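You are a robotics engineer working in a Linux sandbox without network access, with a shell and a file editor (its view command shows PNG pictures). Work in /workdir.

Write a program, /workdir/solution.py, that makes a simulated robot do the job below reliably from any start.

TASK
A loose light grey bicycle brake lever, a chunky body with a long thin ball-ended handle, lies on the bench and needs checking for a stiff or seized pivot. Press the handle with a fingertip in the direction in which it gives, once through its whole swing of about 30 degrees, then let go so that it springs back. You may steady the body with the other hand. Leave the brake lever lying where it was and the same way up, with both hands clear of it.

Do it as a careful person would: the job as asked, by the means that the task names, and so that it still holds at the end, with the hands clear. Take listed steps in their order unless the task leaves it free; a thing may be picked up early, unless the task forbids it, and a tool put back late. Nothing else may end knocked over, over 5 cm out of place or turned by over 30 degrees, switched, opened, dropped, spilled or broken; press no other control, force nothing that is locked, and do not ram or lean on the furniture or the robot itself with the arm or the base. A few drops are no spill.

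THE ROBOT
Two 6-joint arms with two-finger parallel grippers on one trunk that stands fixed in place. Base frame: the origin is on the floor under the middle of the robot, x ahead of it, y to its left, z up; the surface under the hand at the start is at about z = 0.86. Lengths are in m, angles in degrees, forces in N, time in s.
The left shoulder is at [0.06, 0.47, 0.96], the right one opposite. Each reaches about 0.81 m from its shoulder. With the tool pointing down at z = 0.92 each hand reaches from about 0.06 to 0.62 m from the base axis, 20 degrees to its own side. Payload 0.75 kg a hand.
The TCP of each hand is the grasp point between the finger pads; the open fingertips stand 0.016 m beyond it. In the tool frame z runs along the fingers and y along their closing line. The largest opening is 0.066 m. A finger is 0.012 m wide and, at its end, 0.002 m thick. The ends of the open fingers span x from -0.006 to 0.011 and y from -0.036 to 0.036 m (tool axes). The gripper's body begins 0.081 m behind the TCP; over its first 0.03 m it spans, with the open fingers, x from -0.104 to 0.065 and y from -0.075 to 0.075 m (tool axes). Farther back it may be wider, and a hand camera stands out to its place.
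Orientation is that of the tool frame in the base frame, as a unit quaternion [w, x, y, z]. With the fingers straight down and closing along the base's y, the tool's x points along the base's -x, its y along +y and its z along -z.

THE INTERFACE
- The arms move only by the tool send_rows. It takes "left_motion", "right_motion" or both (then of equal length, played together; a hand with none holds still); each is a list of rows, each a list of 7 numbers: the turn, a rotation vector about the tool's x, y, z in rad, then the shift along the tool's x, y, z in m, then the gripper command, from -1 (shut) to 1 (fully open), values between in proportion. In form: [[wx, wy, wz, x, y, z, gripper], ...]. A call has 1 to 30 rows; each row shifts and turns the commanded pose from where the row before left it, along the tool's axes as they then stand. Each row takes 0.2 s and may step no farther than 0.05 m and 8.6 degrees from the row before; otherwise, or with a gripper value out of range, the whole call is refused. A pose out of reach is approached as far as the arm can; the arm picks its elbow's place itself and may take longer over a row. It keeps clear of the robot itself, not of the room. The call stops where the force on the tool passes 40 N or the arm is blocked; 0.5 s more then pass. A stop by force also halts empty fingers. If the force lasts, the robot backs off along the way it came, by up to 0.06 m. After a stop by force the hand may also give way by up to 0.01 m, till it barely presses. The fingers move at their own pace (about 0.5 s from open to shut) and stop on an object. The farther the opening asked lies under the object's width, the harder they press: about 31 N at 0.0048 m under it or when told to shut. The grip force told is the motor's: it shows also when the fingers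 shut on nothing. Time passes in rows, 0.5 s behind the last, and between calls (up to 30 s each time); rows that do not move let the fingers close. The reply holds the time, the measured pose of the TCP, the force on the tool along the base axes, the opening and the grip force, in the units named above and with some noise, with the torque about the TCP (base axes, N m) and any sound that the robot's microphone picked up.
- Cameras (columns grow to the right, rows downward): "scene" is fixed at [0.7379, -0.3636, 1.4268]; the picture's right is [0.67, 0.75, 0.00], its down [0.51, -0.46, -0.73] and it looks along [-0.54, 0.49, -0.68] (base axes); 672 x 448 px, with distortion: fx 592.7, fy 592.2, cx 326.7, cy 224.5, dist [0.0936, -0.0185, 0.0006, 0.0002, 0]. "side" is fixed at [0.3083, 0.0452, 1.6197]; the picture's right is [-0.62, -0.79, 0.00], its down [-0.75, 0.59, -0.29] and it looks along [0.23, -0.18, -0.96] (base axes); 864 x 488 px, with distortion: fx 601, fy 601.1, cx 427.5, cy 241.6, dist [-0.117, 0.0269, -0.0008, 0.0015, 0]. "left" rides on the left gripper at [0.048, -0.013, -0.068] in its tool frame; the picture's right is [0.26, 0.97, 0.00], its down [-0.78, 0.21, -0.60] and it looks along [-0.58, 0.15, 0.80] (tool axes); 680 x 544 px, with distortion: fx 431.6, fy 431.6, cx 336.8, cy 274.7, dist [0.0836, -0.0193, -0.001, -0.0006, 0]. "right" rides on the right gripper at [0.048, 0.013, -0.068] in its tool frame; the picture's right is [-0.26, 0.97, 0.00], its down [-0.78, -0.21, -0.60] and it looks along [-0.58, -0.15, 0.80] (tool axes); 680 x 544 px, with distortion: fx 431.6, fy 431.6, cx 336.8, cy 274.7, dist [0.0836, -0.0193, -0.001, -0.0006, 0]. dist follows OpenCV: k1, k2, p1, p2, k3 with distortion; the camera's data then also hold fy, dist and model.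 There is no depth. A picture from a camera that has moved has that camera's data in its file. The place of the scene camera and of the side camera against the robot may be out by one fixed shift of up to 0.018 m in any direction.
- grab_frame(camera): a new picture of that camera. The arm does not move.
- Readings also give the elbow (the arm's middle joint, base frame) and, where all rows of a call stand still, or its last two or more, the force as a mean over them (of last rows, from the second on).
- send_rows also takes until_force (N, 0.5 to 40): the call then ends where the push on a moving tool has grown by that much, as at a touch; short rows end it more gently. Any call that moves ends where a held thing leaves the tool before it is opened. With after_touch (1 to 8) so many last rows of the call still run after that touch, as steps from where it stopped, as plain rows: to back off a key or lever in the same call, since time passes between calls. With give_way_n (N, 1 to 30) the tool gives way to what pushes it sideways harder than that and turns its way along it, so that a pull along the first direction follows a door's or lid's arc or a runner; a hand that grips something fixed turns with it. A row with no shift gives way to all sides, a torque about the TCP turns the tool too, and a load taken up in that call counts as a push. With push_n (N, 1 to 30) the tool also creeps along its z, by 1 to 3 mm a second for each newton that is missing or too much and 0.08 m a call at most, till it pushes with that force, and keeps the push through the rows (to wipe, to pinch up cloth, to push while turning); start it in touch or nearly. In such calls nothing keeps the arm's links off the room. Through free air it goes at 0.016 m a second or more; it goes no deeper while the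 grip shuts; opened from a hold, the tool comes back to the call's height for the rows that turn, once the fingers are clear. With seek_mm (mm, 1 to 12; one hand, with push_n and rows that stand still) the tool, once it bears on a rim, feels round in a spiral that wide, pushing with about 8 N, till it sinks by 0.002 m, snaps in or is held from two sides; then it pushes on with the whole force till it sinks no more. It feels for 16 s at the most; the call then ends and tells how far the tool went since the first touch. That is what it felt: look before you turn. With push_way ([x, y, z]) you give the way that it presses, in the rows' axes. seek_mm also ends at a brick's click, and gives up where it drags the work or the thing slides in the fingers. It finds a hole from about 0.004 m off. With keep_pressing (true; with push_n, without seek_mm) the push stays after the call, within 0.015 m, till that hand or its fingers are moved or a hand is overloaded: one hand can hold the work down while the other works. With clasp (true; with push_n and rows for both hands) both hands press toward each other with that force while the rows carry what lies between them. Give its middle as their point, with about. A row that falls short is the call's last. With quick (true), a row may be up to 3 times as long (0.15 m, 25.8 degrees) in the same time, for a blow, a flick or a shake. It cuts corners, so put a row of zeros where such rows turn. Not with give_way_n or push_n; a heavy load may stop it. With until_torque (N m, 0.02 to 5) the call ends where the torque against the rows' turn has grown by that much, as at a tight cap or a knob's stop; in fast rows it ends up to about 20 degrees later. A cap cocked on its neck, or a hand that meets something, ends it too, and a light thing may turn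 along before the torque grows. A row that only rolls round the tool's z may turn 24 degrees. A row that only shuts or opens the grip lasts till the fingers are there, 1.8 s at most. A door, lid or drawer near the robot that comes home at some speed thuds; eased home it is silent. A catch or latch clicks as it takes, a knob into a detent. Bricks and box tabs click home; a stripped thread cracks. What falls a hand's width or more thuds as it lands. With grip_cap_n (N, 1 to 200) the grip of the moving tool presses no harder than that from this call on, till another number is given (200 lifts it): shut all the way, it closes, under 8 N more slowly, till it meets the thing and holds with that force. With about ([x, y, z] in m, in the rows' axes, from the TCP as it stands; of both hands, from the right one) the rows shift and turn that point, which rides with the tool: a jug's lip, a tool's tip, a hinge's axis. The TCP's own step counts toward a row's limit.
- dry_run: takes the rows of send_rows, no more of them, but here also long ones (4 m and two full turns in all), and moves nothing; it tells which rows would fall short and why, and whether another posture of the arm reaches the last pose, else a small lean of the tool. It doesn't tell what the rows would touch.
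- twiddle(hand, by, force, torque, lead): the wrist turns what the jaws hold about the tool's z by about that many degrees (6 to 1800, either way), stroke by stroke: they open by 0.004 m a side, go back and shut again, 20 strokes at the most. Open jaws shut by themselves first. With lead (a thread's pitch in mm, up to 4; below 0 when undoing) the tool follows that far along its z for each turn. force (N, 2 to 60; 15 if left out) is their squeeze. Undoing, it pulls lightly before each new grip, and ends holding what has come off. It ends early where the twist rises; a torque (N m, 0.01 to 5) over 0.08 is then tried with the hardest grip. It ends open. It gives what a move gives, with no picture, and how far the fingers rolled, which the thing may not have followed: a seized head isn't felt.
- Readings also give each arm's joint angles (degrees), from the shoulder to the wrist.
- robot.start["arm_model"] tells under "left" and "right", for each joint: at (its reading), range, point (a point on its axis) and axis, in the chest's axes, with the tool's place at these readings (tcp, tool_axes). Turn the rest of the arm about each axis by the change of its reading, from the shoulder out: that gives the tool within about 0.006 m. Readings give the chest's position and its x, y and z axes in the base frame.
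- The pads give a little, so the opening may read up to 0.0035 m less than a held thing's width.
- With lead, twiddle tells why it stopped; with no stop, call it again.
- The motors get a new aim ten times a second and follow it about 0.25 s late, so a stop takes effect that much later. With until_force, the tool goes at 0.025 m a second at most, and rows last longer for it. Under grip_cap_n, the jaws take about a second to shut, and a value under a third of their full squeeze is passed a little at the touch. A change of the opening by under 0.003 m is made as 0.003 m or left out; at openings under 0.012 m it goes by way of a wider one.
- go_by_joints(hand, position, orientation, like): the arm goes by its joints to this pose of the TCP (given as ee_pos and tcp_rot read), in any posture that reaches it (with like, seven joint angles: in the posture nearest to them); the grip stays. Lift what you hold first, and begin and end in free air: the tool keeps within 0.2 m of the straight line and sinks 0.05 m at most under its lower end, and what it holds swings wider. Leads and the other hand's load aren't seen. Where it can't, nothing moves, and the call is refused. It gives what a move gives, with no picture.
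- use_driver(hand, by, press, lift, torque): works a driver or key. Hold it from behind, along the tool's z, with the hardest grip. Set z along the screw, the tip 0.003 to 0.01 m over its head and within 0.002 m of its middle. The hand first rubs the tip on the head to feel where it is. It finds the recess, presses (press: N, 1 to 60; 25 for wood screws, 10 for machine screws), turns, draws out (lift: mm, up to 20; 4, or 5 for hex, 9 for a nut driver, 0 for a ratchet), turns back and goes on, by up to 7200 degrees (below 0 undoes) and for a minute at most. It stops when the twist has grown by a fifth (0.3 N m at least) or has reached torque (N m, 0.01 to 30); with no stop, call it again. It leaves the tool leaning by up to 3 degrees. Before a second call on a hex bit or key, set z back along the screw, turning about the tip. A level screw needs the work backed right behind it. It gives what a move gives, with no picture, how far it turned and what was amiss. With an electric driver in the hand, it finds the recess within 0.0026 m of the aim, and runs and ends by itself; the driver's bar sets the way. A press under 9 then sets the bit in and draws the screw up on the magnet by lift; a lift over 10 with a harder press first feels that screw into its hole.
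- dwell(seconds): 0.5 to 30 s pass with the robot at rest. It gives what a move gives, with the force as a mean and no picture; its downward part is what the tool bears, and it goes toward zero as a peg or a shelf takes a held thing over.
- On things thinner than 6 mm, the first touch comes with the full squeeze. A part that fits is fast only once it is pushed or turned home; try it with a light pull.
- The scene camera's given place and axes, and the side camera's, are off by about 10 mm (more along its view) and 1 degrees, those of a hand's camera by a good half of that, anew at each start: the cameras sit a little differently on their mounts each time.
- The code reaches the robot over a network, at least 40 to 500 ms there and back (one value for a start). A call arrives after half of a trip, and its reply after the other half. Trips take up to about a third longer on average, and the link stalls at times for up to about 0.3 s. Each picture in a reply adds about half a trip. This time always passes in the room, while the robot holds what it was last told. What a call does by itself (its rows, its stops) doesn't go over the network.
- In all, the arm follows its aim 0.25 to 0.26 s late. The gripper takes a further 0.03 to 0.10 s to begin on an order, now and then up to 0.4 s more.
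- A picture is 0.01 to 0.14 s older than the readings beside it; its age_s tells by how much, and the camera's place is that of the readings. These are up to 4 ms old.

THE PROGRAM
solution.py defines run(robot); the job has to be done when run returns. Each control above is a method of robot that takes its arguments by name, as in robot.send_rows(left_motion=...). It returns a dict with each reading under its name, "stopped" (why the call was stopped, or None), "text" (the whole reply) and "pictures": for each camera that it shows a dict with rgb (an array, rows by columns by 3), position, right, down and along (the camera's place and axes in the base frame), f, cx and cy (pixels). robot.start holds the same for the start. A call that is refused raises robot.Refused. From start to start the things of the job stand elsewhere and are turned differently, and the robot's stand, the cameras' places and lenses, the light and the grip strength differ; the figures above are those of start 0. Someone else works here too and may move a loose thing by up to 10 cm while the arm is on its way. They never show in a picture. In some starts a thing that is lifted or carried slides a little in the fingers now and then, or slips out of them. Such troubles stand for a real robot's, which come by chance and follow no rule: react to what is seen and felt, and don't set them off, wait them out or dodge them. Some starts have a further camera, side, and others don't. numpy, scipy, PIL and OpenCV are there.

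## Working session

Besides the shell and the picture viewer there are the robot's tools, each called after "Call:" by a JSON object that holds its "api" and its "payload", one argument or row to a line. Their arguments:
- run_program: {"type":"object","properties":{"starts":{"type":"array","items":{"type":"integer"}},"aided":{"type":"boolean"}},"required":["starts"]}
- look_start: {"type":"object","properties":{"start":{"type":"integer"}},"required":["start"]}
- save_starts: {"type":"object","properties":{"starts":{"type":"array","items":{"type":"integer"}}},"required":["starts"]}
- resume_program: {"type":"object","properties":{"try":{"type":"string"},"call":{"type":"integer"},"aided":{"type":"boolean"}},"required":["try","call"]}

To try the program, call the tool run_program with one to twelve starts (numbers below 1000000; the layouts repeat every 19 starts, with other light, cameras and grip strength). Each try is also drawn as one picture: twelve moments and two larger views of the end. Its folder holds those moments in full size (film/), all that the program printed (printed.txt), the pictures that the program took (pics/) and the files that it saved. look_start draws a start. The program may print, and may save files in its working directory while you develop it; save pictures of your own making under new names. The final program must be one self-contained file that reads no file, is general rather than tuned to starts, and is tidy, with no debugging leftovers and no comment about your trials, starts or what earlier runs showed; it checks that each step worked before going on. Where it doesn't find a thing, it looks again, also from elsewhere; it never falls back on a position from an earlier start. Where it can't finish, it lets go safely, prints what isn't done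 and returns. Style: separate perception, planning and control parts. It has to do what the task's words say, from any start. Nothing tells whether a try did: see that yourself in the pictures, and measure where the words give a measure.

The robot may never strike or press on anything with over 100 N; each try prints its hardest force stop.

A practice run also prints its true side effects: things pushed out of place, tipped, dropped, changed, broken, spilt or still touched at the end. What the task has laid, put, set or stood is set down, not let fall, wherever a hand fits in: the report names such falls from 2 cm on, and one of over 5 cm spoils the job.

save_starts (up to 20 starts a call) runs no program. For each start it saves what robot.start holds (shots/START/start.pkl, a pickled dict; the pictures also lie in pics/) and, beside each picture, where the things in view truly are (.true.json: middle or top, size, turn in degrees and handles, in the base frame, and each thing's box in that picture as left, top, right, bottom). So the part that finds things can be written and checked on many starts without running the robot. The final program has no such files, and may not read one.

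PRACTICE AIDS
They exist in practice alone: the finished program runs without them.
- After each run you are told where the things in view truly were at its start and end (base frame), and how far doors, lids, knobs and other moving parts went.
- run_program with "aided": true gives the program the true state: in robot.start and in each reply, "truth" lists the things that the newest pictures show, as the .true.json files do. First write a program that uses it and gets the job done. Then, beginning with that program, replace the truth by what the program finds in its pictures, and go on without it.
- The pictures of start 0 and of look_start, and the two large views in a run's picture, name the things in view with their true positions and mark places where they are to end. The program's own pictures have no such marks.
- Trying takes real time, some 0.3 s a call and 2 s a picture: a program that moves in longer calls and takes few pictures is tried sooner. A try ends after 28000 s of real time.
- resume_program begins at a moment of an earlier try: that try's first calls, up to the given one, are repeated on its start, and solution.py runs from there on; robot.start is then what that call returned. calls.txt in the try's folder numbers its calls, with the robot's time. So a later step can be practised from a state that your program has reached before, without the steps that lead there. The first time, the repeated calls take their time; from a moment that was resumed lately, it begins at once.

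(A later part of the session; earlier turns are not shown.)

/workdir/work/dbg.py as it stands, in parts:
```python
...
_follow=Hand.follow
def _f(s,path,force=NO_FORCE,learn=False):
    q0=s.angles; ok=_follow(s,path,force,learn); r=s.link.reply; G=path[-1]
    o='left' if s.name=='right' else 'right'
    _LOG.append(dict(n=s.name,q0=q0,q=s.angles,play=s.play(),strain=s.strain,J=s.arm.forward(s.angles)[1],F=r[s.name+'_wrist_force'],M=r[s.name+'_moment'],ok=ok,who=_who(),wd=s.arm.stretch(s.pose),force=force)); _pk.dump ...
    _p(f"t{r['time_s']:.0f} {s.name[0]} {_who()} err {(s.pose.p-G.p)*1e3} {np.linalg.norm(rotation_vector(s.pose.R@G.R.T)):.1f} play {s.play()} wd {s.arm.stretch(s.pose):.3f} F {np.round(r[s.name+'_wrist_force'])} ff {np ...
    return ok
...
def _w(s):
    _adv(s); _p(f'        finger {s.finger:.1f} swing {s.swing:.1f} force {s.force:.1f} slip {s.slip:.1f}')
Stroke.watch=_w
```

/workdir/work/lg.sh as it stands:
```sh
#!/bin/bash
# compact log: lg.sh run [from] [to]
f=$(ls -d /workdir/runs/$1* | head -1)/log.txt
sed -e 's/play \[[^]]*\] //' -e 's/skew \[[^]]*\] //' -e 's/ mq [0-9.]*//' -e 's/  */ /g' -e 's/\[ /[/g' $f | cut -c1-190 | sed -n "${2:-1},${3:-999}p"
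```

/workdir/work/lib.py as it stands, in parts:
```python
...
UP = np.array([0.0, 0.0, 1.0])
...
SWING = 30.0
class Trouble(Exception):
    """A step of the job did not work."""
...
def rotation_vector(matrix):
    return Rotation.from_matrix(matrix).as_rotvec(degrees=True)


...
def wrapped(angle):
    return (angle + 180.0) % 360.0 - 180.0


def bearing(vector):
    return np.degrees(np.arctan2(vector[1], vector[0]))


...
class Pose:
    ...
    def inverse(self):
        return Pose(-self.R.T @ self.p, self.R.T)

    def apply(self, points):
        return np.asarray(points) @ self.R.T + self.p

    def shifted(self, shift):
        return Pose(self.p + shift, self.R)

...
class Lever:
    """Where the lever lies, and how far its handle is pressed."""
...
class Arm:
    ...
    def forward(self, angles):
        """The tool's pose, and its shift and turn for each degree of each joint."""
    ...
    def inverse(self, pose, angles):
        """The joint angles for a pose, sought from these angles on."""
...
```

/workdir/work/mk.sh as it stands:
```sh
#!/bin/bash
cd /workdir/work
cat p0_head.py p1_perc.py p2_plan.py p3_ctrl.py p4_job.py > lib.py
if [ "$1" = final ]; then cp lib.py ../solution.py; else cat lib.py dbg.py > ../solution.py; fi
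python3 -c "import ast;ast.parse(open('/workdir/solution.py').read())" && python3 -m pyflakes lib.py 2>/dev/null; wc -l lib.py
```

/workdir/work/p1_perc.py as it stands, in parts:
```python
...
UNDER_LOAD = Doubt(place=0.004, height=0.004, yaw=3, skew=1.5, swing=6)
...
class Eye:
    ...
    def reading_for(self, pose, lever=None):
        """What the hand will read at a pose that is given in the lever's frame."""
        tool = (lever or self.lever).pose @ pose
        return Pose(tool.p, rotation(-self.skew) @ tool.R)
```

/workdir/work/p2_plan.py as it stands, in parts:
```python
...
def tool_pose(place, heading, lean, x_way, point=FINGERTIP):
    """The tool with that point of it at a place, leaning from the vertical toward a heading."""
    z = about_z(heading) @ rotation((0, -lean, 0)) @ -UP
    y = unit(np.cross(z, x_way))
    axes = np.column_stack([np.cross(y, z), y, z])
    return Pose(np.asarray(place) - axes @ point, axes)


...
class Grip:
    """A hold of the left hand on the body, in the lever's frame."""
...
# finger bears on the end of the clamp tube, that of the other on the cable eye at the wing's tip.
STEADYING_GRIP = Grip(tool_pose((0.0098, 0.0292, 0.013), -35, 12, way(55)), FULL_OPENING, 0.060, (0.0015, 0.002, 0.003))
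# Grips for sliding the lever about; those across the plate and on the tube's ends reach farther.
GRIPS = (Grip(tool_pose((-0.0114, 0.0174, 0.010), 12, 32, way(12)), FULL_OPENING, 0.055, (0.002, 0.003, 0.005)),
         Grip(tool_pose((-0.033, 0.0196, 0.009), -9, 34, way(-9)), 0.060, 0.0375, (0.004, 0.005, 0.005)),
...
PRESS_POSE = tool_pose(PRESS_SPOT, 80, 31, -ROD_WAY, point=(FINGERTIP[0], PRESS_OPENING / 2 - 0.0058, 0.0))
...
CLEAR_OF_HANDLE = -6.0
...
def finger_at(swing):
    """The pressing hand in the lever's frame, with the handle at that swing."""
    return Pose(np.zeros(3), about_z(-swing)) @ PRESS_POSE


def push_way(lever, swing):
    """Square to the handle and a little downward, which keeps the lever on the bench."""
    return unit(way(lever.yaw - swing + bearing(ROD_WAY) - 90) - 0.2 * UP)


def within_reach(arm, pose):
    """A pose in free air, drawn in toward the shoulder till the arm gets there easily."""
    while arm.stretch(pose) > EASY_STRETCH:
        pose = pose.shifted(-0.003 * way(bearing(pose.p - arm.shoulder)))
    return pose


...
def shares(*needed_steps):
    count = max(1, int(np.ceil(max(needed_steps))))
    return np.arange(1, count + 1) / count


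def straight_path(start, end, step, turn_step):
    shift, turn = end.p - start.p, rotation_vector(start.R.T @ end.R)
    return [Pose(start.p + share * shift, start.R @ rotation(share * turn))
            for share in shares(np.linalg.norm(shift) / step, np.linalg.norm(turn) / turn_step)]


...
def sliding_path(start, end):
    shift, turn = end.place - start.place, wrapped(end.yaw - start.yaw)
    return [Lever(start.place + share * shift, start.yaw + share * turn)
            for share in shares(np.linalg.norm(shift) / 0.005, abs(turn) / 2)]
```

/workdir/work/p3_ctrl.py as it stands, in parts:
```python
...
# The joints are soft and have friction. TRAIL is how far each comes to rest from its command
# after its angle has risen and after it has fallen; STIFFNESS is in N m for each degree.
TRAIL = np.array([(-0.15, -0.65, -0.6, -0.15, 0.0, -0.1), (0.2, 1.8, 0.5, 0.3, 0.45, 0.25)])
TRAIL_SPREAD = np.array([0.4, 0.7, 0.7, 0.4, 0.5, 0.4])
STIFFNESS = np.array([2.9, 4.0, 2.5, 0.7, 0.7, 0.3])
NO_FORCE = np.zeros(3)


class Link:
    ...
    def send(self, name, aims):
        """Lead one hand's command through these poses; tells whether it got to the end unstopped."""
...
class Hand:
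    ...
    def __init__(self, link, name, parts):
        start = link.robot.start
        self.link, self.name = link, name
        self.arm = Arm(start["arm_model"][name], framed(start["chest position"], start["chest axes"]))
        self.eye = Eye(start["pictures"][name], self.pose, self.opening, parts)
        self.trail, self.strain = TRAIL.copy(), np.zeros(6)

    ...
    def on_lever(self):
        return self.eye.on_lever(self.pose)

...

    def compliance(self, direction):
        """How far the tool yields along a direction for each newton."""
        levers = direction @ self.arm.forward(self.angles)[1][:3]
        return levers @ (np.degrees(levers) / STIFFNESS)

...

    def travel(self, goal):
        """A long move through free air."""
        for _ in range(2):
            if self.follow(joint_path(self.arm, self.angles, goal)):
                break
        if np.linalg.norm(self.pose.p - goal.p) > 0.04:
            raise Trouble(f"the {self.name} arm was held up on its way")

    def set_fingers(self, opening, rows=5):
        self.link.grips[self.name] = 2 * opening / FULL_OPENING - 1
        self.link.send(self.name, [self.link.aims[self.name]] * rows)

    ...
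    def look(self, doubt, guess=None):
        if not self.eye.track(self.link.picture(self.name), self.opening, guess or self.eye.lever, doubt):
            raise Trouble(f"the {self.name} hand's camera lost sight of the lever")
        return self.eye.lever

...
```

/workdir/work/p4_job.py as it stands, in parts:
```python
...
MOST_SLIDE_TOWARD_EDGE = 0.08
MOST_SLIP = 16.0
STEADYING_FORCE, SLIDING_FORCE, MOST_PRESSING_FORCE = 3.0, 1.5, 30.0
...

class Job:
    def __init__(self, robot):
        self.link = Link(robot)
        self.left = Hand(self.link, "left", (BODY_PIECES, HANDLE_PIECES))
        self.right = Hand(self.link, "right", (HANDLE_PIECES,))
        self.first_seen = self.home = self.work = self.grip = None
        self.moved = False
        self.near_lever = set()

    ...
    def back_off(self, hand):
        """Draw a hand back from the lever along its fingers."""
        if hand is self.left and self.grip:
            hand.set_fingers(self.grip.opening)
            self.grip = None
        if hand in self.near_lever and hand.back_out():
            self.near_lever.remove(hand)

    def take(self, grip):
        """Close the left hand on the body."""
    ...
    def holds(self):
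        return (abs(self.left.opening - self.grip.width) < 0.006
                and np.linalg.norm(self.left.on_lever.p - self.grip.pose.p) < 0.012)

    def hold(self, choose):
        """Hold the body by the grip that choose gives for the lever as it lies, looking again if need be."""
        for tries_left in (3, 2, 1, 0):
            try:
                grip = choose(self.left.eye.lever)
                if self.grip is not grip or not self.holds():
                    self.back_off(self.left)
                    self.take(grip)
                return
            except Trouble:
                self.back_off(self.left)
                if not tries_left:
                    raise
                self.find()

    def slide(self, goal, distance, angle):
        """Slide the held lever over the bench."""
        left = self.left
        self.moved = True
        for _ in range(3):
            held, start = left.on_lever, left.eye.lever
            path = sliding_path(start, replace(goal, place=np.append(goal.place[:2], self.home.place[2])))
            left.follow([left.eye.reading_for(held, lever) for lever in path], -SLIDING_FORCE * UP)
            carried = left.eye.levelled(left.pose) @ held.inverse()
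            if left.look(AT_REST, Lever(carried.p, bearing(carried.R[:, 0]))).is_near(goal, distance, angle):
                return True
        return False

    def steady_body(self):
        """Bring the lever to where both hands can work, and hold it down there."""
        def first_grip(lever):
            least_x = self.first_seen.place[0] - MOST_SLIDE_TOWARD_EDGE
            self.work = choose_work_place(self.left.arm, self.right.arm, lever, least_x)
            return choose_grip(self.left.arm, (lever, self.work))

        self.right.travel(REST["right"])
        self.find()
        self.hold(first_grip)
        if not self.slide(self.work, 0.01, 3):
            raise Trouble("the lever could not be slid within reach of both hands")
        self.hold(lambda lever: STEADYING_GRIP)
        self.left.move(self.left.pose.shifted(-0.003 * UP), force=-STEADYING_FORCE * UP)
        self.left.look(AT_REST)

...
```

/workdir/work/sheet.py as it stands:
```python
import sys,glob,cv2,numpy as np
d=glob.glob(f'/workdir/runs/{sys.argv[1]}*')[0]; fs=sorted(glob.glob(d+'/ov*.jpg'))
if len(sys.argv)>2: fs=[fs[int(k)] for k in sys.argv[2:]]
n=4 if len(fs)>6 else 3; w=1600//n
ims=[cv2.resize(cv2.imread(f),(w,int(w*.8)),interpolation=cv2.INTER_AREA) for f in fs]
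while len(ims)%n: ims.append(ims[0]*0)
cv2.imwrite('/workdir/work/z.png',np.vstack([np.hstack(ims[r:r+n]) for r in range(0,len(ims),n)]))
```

View /workdir/work/z.png

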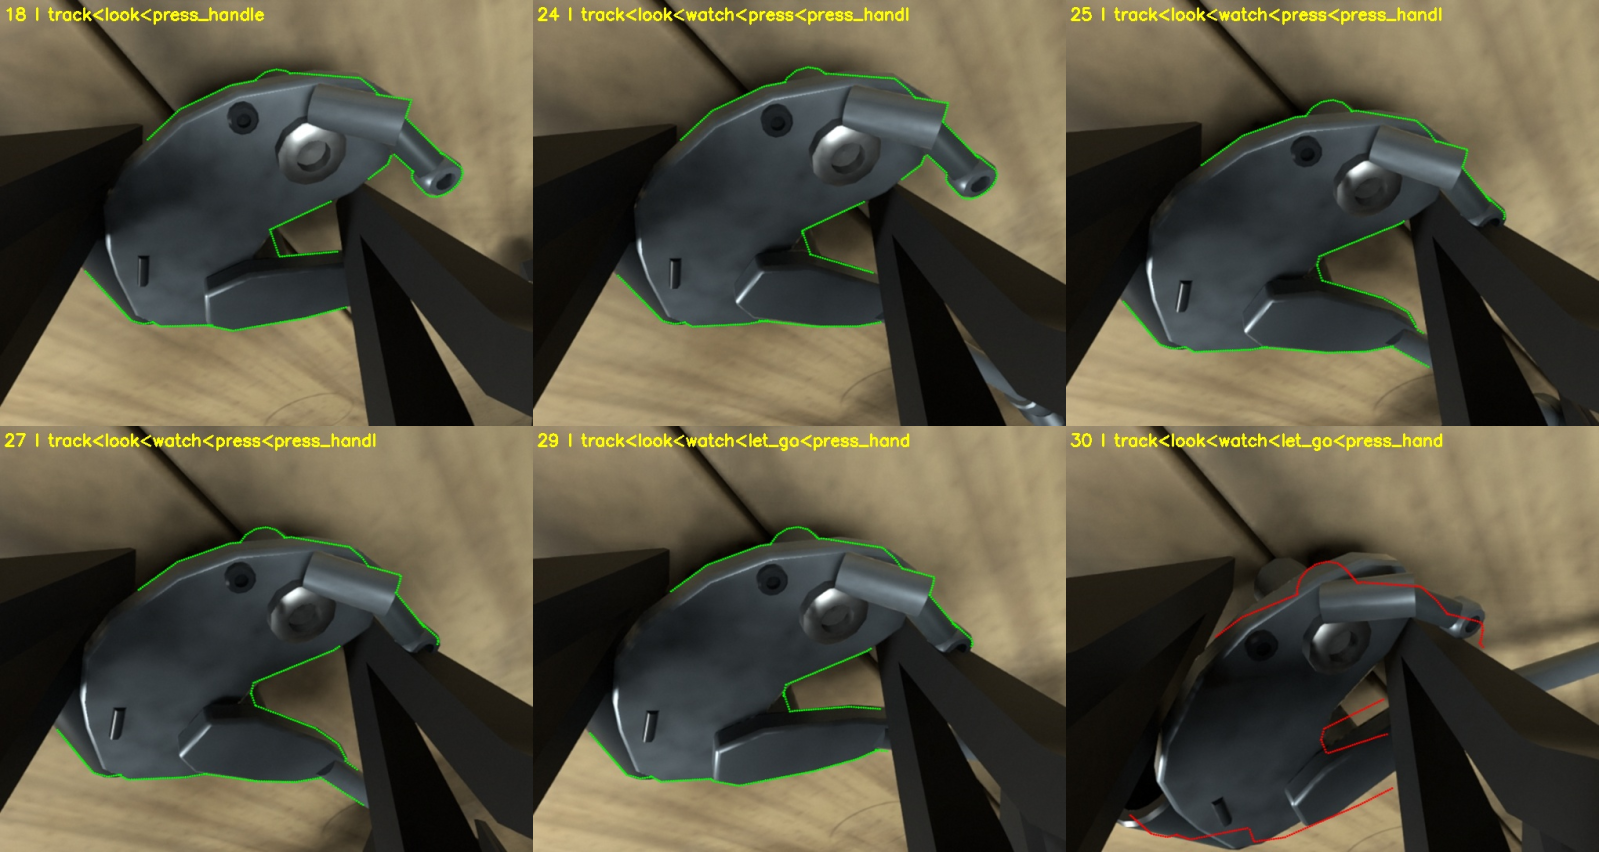

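```bash
cd /workdir/work; cp p3_ctrl.py old_p3.py; cp p4_job.py old_p4.py; python3 - <<'EOF'
s=open('p3_ctrl.py').read()
s=s.replace('''# after its angle has risen and after it has fallen; STIFFNESS is in N m for each degree.''','''# after its angle has risen and after it has fallen. A load strains it further.''')
s=s.replace('''STIFFNESS = np.array([2.9, 4.0, 2.5, 0.7, 0.7, 0.3])
NO_FORCE = np.zeros(3)
''','''NO_STRAIN = np.zeros(6)
''')
s=s.replace("self.trail, self.strain = TRAIL.copy(), np.zeros(6)","self.trail, self.strain = TRAIL.copy(), NO_STRAIN")
a=s.index("    def compliance("); b=s.index("    def travel(")
s=s[:a]+'''    def shortfall(self, goal):
        """How far each joint is from where that pose needs it."""
        return self.arm.inverse(goal, self.angles) - self.angles

    def follow(self, path, strain=NO_STRAIN, learn=False):
        """Move along a path, the command leading by the joints' trail and strain; tells whether it went unstopped."""
        angles = anchor = self.angles
        play = np.clip(self.play(), TRAIL[0] - TRAIL_SPREAD, TRAIL[1] + TRAIL_SPREAD)
        trend, aims = np.zeros(6), []
        for pose, share in zip(path, shares(len(path))):
            angles = self.arm.inverse(pose, angles)
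            moved = abs(angles - anchor) > 0.1
            trend, anchor = np.where(moved, angles - anchor, trend), np.where(moved, angles, anchor)
            play = np.select([trend > 0, trend < 0], self.trail, play)
            aims.append(self.arm.forward(angles - play + self.strain + share * (strain - self.strain))[0])
        unstopped = self.link.send(self.name, aims + aims[-1:])
        self.strain = strain if unstopped else NO_STRAIN
        if learn and unstopped:
            found = np.clip(self.play(), TRAIL - TRAIL_SPREAD, TRAIL + TRAIL_SPREAD)
            self.trail = np.where([trend > 0, trend < 0], found, self.trail)
        return unstopped

    def move(self, goal, step=0.01, learn=False):
        return self.follow(straight_path(self.pose, goal, step, 5), learn=learn)

'''+s[b:]
open('p3_ctrl.py','w').write(s)

s=open('p4_job.py').read()
a=s.index("MOST_SLIP"); b=s.index("class Job")
s=s[:a]+'''MOST_SLIP = 22.0
ONTO_BENCH = -0.002 * UP
CAGE_SQUEEZE = 0.0015


class Stroke:
    """The right fingertip at the handle, while the left hand holds the body and watches the swing."""

    def __init__(self, left, right):
        self.left, self.right = left, right
        self.left_start, self.right_start = left.look(UNDER_LOAD), right.eye.lever
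        self.goal = right.pose

    @property
    def swing(self):
        return self.left.eye.lever.swing

    @property
    def slip(self):
        """How far the body has turned in the left hand."""
        return rotation_vector(self.left.on_lever.R @ STEADYING_GRIP.pose.R.T)[2]

    @property
    def lever(self):
        """The lever in terms of the right hand's readings; it moves as the left hand yields."""
        now = self.left.eye.lever
        return Lever(self.right_start.place + (now.place - self.left_start.place) * (1, 1, 0),
                     self.right_start.yaw + now.yaw - self.left_start.yaw)

    @property
    def finger(self):
        """The swing that the fingertip's place stands for."""
        return wrapped(bearing(PRESS_POSE.p) - bearing(self.lever.pose.inverse().apply(self.right.pose.p)))

    def advance(self, angle, strain):
        """Carry the fingertip round the pivot by that angle; tells whether the arm went unstopped."""
        start, lever = self.finger, self.lever
        path = [self.right.eye.reading_for(finger_at(start + share * angle), lever)
                for share in shares(abs(angle) / (1.5 if angle > 0 else 4))]
        self.goal = path[-1]
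        return self.right.follow(path, strain)

    def watch(self):
        """Look at the handle, which is expected where the fingertip has brought it."""
        expected = np.clip(self.finger, 0, SWING)
        self.left.look(UNDER_LOAD, replace(self.left.eye.lever, swing=(self.swing + 2 * expected) / 3))

    def press(self):
        """Press till the handle is at its stop."""
        stalls = 0
        for _ in range(20):
            swing, slip = self.swing, self.slip
            angle = np.clip(1.3 * (SWING - swing) + 0.5, 2, 8) - min(self.finger, 0)
            unstopped = self.advance(angle, self.right.strain + 0.8 * self.right.shortfall(self.goal))
            self.watch()
            stalled = self.swing - swing < 0.5 and self.slip - slip < 1
            if self.swing > SWING - 0.4 or (stalled and self.swing > SWING - 2.5):
                return
            if self.slip > MOST_SLIP:
                raise Trouble(f"the body turned in the left hand at {swing:.0f} degrees")
            if self.finger - self.swing > 8:
                raise Trouble(f"the fingertip came off the handle at {swing:.0f} degrees")
            stalls = stalls + 1 if stalled else 0
            if stalls > 2 or (stalled and not unstopped):
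                break
        raise Trouble(f"the handle gave only {self.swing:.0f} degrees; its pivot seems stiff or seized")

    def let_go(self):
        """Draw the fingertip back till the spring has brought the handle home."""
        for _ in range(6):
            finger = self.finger
            if finger < CLEAR_OF_HANDLE / 2:
                break
            angle = max(CLEAR_OF_HANDLE - finger, -18)
            self.advance(angle, self.right.strain * max(finger + angle, 0) / max(finger, 1))
            with suppress(Trouble):
                self.watch()


'''+s[b:]
s=s.replace("path = sliding_path(start, replace(goal, place=np.append(goal.place[:2], self.home.place[2])))","path = sliding_path(start, replace(goal, place=np.append(goal.place[:2], self.home.place[2]) + ONTO_BENCH))")
s=s.replace(" for lever in path], -SLIDING_FORCE * UP)"," for lever in path])")
s=s.replace('''        self.left.move(self.left.pose.shifted(-0.003 * UP), force=-STEADYING_FORCE * UP)
''','''        self.left.set_fingers(self.left.opening - CAGE_SQUEEZE, rows=3)
''')
s=s.replace('''            try:
                grip = choose(self.left.eye.lever)
                if self.grip is not grip or not self.holds():
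                    self.back_off(self.left)
                    self.take(grip)
''','''            try:
                grip = choose(self.left.eye.lever)
                if self.grip is not grip or not self.holds():
                    self.back_off(self.left)
                    self.take(grip)
''')
open('p4_job.py','w').write(s)

s=open('p2_plan.py').read()
a=s.index("def push_way"); b=s.index("def within_reach")
s=s[:a]+s[b:]
s=s.replace("GRIPS = (Grip(tool_pose((-0.0114","GRIPS = (STEADYING_GRIP,\n         Grip(tool_pose((-0.0114").replace("FULL_OPENING, 0.060, (0.0015, 0.002, 0.003))","FULL_OPENING, 0.057, (0.0015, 0.002, 0.004))")
open('p2_plan.py','w').write(s)

s=open('dbg.py').read()
s=s.replace("def _f(s,path,force=NO_FORCE,learn=False):\n    q0=s.angles; ok=_follow(s,path,force,learn)","def _f(s,path,strain=NO_STRAIN,learn=False):\n    q0=s.angles; ok=_follow(s,path,strain,learn)").replace(",force=force))","))").replace("ff {np.linalg.norm(force):.1f} ","").replace("force {s.force:.1f} slip {s.slip:.1f}","slip {s.slip:.1f} strain {s.right.strain}")
open('dbg.py','w').write(s)
EOF
./mk.sh
```

```text
1080 lib.py
```

Call:
{"api": "run_program", "payload": {
  "starts": [2],
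  "aided": true
}}

```text
start 2: the program ran to its end; ended at 109 s after 83 calls; force stops 1, the hardest at 42 N; side effects: none; picture: runs/016_start2/film.png
truly, at the start (base frame, m): brake lever arm middle [0.549, -0.009, 0.903], turned to -0.0 degrees (shut 0.0, open 30.0); brake lever middle [0.48, 0.05, 0.882], turned -90.0 degrees; spanner middle [0.63, 0.22, 0.864], turned -96.0 degrees; sanding block middle [0.64, -0.23, 0.875], turned -170.0 degrees; scooter wheel middle [0.71, 0.0, 0.885], turned 180.0 degrees; hex key middle [0.71, 0.26, 0.862], turned -110.0 degrees; hub nut middle [0.77, 0.145, 0.944], turned 180.0 degrees; nut middle [0.69, 0.32, 0.864], turned -140.0 degrees
truly, at the end (base frame, m): brake lever arm middle [0.547, -0.007, 0.903], turned to -0.0 degrees (shut 0.0, open 30.0); brake lever middle [0.478, 0.052, 0.882], turned -91.0 degrees; short mudguard middle [0.44, -0.55, 0.886], turned -92.0 degrees; sanding block middle [0.64, -0.23, 0.875], turned -170.0 degrees; right bench drawer middle [0.524, -0.25, 0.723], slid to 0.0 (shut 0.0, open 0.34); spanner middle [0.63, 0.22, 0.864], turned -96.0 degrees; cross screwdriver middle [0.61, 0.46, 0.875], turned -85.0 degrees; hex key middle [0.71, 0.26, 0.862], turned -110.0 degrees; nut middle [0.69, 0.32, 0.864], turned -140.0 degrees; nut middle [0.69, 0.355, 0.864], turned -160.0 degrees; nut middle [0.69, 0.39, 0.864], turned 180.0 degrees
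truly, parts that move: brake lever arm turns from 0 (shut) to 30 (open) degrees: -0 at the start, -0 to 21.4 on the way, -0 at the end; right bench drawer slides from 0 (shut) to 340 (open) mm: 0 at the start, 0 to 0 on the way, 0 at the end; gauge needle turns from 0 (shut) to 240 (open) degrees: -0 at the start, -0 to -0 on the way, -0 at the end; bleed button slides from 0 (shut) to 4 (open) mm: -0 at the start, -0 to -0 on the way, -0 at the end
trouble: the left hand's camera lost sight of the lever
Not done: checking the handle: the left hand's camera lost sight of the lever
```

```bash
cd /workdir/work; ./lg.sh 016 14 62; python3 sheet.py 016 10 11 16 17 18 19 20 21 
```

```text
 fingers l 57.3 26.9 
 look5 l x1 [489.6 33.4 856.7] yaw 3.2 sw 0.0 q 0.60 0.99 n318 tip [8.1 30.5 15.8] c -35.7 T (-0.0, [0.482, 0.049, 0.882], -89.0, 0)
t29 l slide<steady_body err [1.7 0.7 0.8] 0.6 wd 0.558 F [22. -21. 1.] w 56.2 
 look6 l x1 [460.7 37. 857.3] yaw -16.9 sw 0.0 q 0.88 1.00 n432 tip [8.1 28. 14.5] c -38.4 T (-0.0, [0.462, 0.052, 0.882], -110.0, 0)
t31 l slide<steady_body err [-0.1 -0.5 1.8] 0.5 wd 0.558 F [-19. 17. 1.] w 56.2 
 look7 l x1 [457.5 35.1 857.4] yaw -20.6 sw 0.0 q 0.87 0.97 n430 tip [8.1 27.9 14.5] c -38.4 T (-0.0, [0.46, 0.05, 0.882], -113.0, 0)
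 fingers l 56.6 9.2 
 look8 l x1 [457.5 34.9 857.4] yaw -20.6 sw 0.0 q 0.88 1.00 n438 tip [8.1 27.9 14.5] c -38.5 T (-0.0, [0.46, 0.05, 0.882], -113.0, 0)
t37 r travel<set_fingertip<press_handle err [0.8 0.4 -1.9] 0.4 wd 0.549 F [-17. -13. -3.] w 42.2 
 look9 r x9 [462.6 34.3 867.7] yaw -27.0 sw 0.0 q 0.00 0.89 n179 tip [106.3 -60. 79.6] c 75.6 T (-0.0, [0.46, 0.049, 0.882], -113.0, 0)
t39 r move<steer<close_in<set_fingertip< err [-0.6 1.2 -2.6] 0.6 wd 0.528 F [20. 14. -2.] w 42.2 
 look10 r x1 [466.7 32.6 867.5] yaw -28.2 sw 0.0 q 0.00 0.87 n227 tip [99.4 -65.6 49.6] c 68.9 T (-0.0, [0.461, 0.049, 0.882], -113.0, 0)
t41 r move<steer<close_in<set_fingertip< err [0.8 -0.8 -0.4] 0.2 wd 0.524 F [19. 14. -2.] w 42.2 
 look11 r x1 [467.5 31.8 867.5] yaw -28.0 sw 0.0 q 0.00 0.88 n212 tip [103.9 -68.5 52. ] c 67.8 T (-0.0, [0.461, 0.049, 0.882], -113.0, 0)
t43 r move<steer<close_in<set_fingertip< err [0.9 0.5 -2.8] 0.3 wd 0.531 F [-17. -11. 2.] w 42.2 
 look12 r x1 [466.8 31.5 867.2] yaw -28.2 sw 0.0 q 0.00 0.80 n280 tip [106. -51.8 26.1] c 68.3 T (-0.0, [0.461, 0.049, 0.882], -113.0, 0)
 look13 l x1 [457.8 34.3 856.9] yaw -20.6 sw 2.1 q 0.88 0.99 n434 tip [8.1 27.9 14.5] c -38.5 T (-0.0, [0.461, 0.049, 0.882], -113.0, 0)
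t46 r advance<press<press_handle err [-0.2 -0.6 1.4] 0.3 wd 0.495 F [21. 14. -3.] w 42.5 oF [-7. 3. 4.] [-0.03, -0.17, -0.48] 0.057 
 look14 l x1 [453.2 31.6 857.8] yaw -23.9 sw 4.3 q 0.85 0.99 n428 tip [8. 27. 13.9] c -36.9 T (2.2, [0.457, 0.046, 0.882], -117.0, 1)
 finger 2.5 swing 4.3 slip -2.2 strain [-0. 0. -0. 0. 0. -0.]
t49 r advance<press<press_handle err [1.2 -1.6 0.4] 0.8 wd 0.478 F [20. 14. -4.] w 42.5 oF [-6. 4. 4.] [-0.12, -0.26, -0.6] 0.0573 
 look15 l x1 [449.7 29.3 857.7] yaw -25.4 sw 8.7 q 0.87 0.84 n422 tip [8.2 27.2 13.8] c -36.1 T (6.4, [0.454, 0.044, 0.883], -118.0, 1)
 finger 6.8 swing 8.7 slip -1.6 strain [0.1 0.1 -0. -0.4 -0.2 0.4]
t51 r advance<press<press_handle err [1.8 -1.8 0.5] 0.3 wd 0.467 F [21. 14. -4.] w 42.9 oF [-7. 2. 4.] [-0.09, -0.24, -0.81] 0.0577 
 look16 l x1 [446.3 27.4 857.8] yaw -27.1 sw 12.2 q 0.84 0.90 n413 tip [8.7 27.6 13.7] c -35.2 T (10.1, [0.451, 0.042, 0.882], -120.0, 1)
 finger 10.8 swing 12.2 slip -0.6 strain [0.1 0.3 -0.2 0.6 0.1 -0.2]
t53 r advance<press<press_handle err [2.1 -2.4 -0.4] 0.6 wd 0.454 F [20. 12. -6.] w 42.9 oF [-14. 8. 3.] [-0.38, -0.54, -0.88] 0.0581 
 look17 l x1 [442.5 25.8 857.5] yaw -28.6 sw 15.4 q 0.85 0.85 n414 tip [9. 28. 13.7] c -34.6 T (13.9, [0.448, 0.04, 0.882], -121.0, 0)
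 finger 14.6 swing 15.4 slip 0.1 strain [0.4 0.2 0.1 0.1 -0.3 0.5]
t55 r advance<press<press_handle err [1.9 -2.9 -1.2] 0.4 wd 0.448 F [20. 13. -8.] w 42.9 oF [-5. -2. 5.] [-0.22, -0.09, -1.13] 0.0585 
 look18 l x1 [440.5 25.3 857.6] yaw -29.9 sw 20.1 q 0.84 0.71 n401 tip [9.3 28.3 13.6] c -34.1 T (18.6, [0.447, 0.039, 0.882], -123.0, 0)
 finger 19.5 swing 20.1 slip 0.7 strain [0.6 0.3 -0.2 0.3 0.2 0.1]
t58 r advance<press<press_handle err [3.7 -2.9 -0.1] 0.7 wd 0.443 F [21. 11. -6.] w 43.3 oF [-3. -3. 7.] [-0.17, -0.08, -1.18] 0.0596 
 look19 l x1 [438.1 25.5 858.2] yaw -32.1 sw 22.7 q 0.84 0.67 n401 tip [10.1 29.2 13.3] c -32.7 T (21.4, [0.445, 0.039, 0.883], -125.0, 1)
 finger 22.4 swing 22.7 slip 2.2 strain [0.9 0.2 -0.2 0.3 -0.1 0.4]
t61 r advance<press<press_handle err [-8.1 9.7 8.8] 1.4 wd 0.446 F [-1. -2. -8.] w 42.2 oF [-14. 12. 1.] [-0.27, -0.27, -0.06] 0.0562 
 look20 l FAILED x1 [444.2 25.7 853.4] yaw -23.3 sw 22.0 q 0.25 0.20 n96 tip [13.6 37.5 17. ] c -35.8 T (-0.0, [0.456, 0.046, 0.883], -112.0, 1)
 look21 l FAILED x9 [448. 30.2 853.1] yaw -18.8 sw 12.9 q 0.37 0.22 n144 tip [14.3 32.1 17.5] c -41.0 T (-0.0, [0.456, 0.046, 0.883], -112.0, 1)
TROUBLE the left hand's camera lost sight of the lever
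t63 r advance<let_go<press_handle err [-4. 5.6 2. ] 0.6 wd 0.447 F [-11. -10. 2.] w 42.2 oF [-12. 10. 1.] [-0.21, -0.28, -0.06] 0.0562 
 look22 l FAILED x1 [441.9 22. 850.7] yaw -23.3 sw 5.9 q 0.26 0.59 n136 tip [15. 41.5 19.9] c -35.7 T (-0.0, [0.457, 0.046, 0.883], -112.0, 1)
 look23 l x9 [452.3 29.7 855.2] yaw -21.1 sw 2.3 q 0.49 0.97 n269 tip [10. 31.1 15.7] c -39.0 T (-0.0, [0.457, 0.046, 0.883], -112.0, 1)
 finger 36.6 swing 2.3 slip -3.9 strain [0.6 0.1 -0.2 0.5 0.2 -0.1]
t65 r advance<let_go<press_handle err [-0.8 4.3 1.7] 0.4 wd 0.470 F [-13. -11. -0.] w 42.2 oF [-11. 9. 1.] [-0.2, -0.24, -0.06] 0.0562 
 look24 l x1 [454.3 31.4 857.6] yaw -19.9 sw 2.0 q 0.86 0.99 n425 tip [9.3 28.3 13.1] c -39.8 T (-0.0, [0.457, 0.046, 0.883], -112.0, 1)
 finger 21.0 swing 2.0 slip -5.1 strain [0.3 0.1 -0.1 0.2 0.1 -0.1]
t68 r advance<let_go<press_handle err [-1.8 1.7 1.1] 0.4 wd 0.505 F [-17. -11. 0.] w 41.8 oF [6. -4. 6.] [0.06, 0.38, 0.14] 0.0555 
 look25 l x1 [459.4 33.4 857.9] yaw -15.9 sw 1.5 q 0.83 1.00 n399 tip [10.8 29.1 12.8] c -42.5 T (-0.0, [0.46, 0.049, 0.883], -108.0, 3)
 finger 9.9 swing 1.5 slip -7.5 strain [0. 0. -0. 0. 0. -0.]
```

View /workdir/work/z.png

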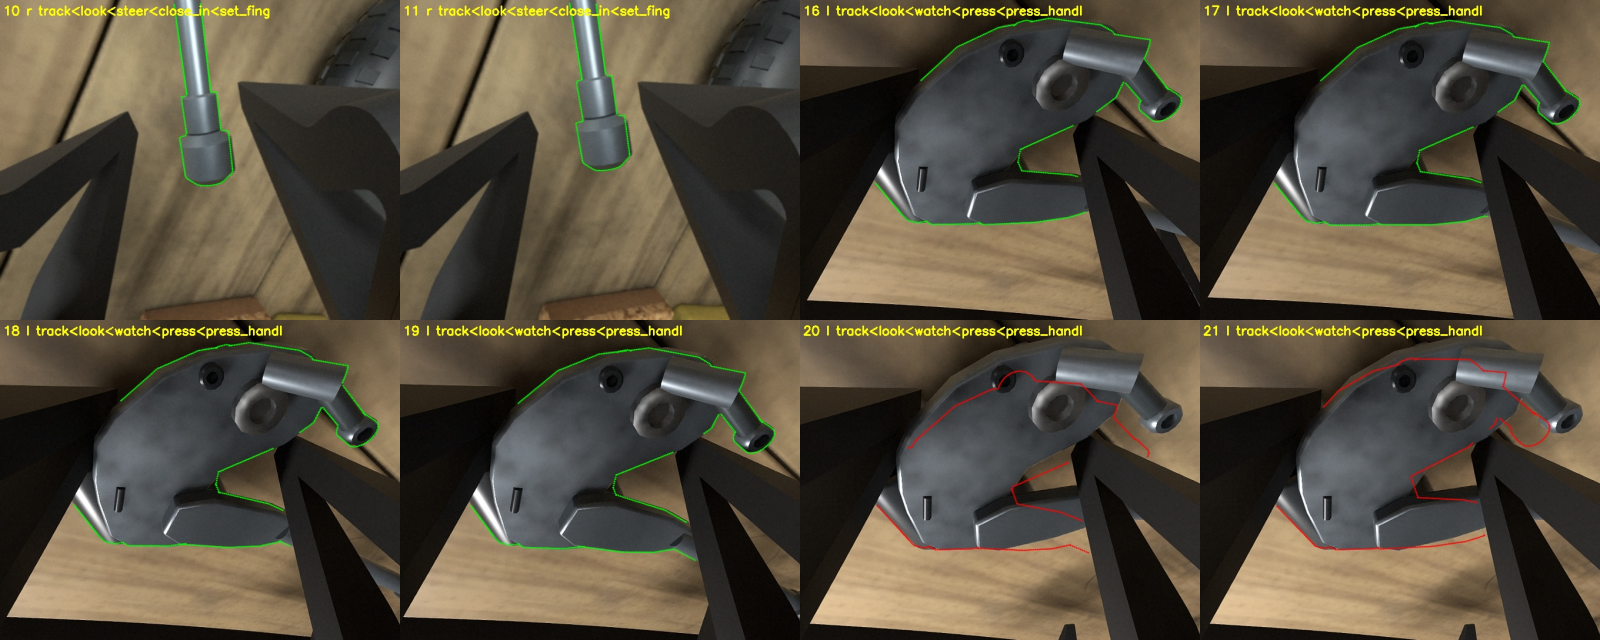

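```bash
cd /workdir; ls runs/016_start2/film; python3 -c "
import cv2,glob,numpy as np
fs=sorted(glob.glob('runs/016_start2/film/*'))[4:8]
ims=[cv2.resize(cv2.imread(f)[100:400,120:520],(800,600),interpolation=cv2.INTER_CUBIC) for f in fs]
cv2.imwrite('work/z.png',np.vstack([np.hstack(ims[:2]),np.hstack(ims[2:])]))"; cd work; ./lg.sh 016 1 13; grep -n stopped ../runs/016*/log.txt | cut -c1-400
```

```text
00_0s.png
01_11s.png
02_18s.png
03_31s.png
04_43s.png
05_49s.png
06_61s.png
07_68s.png
08_81s.png
09_92s.png
10_98s.png
11_109s.png
t3 r travel<steady_body err [-1.3 -0.1 4.8] 1.1 wd 0.370 F [12. 7. 5.] w 65.9 
overview (array([488.9, 15.1, 860. ]), np.float64(1.0)) (-0.0, [0.48, 0.05, 0.882], -90.0, 0)
t12 l travel<find<steady_body err [-0.1 0.1 -0.2] 0.3 wd 0.537 F [-13. 18. -2.] w 65.9 
 look0 l x4 [487.2 35.6 851.7] yaw 3.2 sw -0.0 q 0.94 0.98 n306 tip [-0.9 -20. 133.2] c -111.7 T (-0.0, [0.48, 0.05, 0.882], -90.0, 0)
work [-30. 0. 0.] -24.0
t18 l move<take<hold<steady_body err [0.2 0.7 -0.4] 0.5 wd 0.547 F [19. -19. 1.] w 65.9 
 look1 l x1 [487. 36.2 856.7] yaw 2.5 sw -0.0 q 0.91 0.99 n337 tip [-19.6 57.5 75. ] c -34.5 T (-0.0, [0.48, 0.05, 0.882], -90.0, 0)
t20 l move<steer<close_in<take<hold<stea err [-0. 0. -0.] 0.4 wd 0.573 F [-22. 21. -4.] w 65.9 
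 look2 l x1 [486. 34.7 857.2] yaw 2.8 sw -0.0 q 0.81 0.85 n362 tip [5.5 33.3 39.6] c -35.4 T (-0.0, [0.48, 0.05, 0.882], -90.0, 0)
t22 l move<steer<close_in<take<hold<stea err [0.8 -1.5 -0.5] 0.2 wd 0.576 F [-22. 22. -5.] w 65.9 
 look3 l x1 [486.1 34.9 857.6] yaw 3.0 sw -0.0 q 0.80 0.84 n366 tip [5.1 30.9 39.6] c -35.2 T (-0.0, [0.48, 0.05, 0.882], -90.0, 0)
t23 l move<steer<close_in<take<hold<stea err [1.7 -0.2 2. ] 0.5 wd 0.573 F [6. -6. 6.] w 65.9 
 look4 l x1 [486.1 35.2 857.5] yaw 2.6 sw 0.0 q 0.79 0.93 n427 tip [10.7 28.6 15.1] c -34.7 T (-0.0, [0.48, 0.05, 0.882], -90.0, 0)
63:t70 r advance<let_go<press_handle err [-9.6 -6.5  1.4] 5.8 play [-0. -0.  0.  0. -0. -0.] wd 0.528 F [9. 6. 3.] w 42.2 oF [-12.  10.  -3.] [-0.41, -0.26, 0.02] 0.0536 stopped in row 3 (left hand): the held thing left the tool; the commanded pose is now the measured one ['stopped in row 3 (left hand): the held thing left the tool; the commanded pose is now the measured one']
70:t74 r advance<let_go<press_handle err [-36.5 -40.  -12.3] 11.3 play [-0. -0.  0.  0. -0. -0.] wd 0.602 F [25. 12.  6.] w 42.5 oF [-8.  7. -3.] [-0.27, -0.29, 0.03] 0.0536 stopped in row 6 (right hand): the force on the tool passed its limit at 42 N (the readings are from after the stop); the commanded pose is now the measured one ['stopped in row 6 (right hand): the force on the tool passed its
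```

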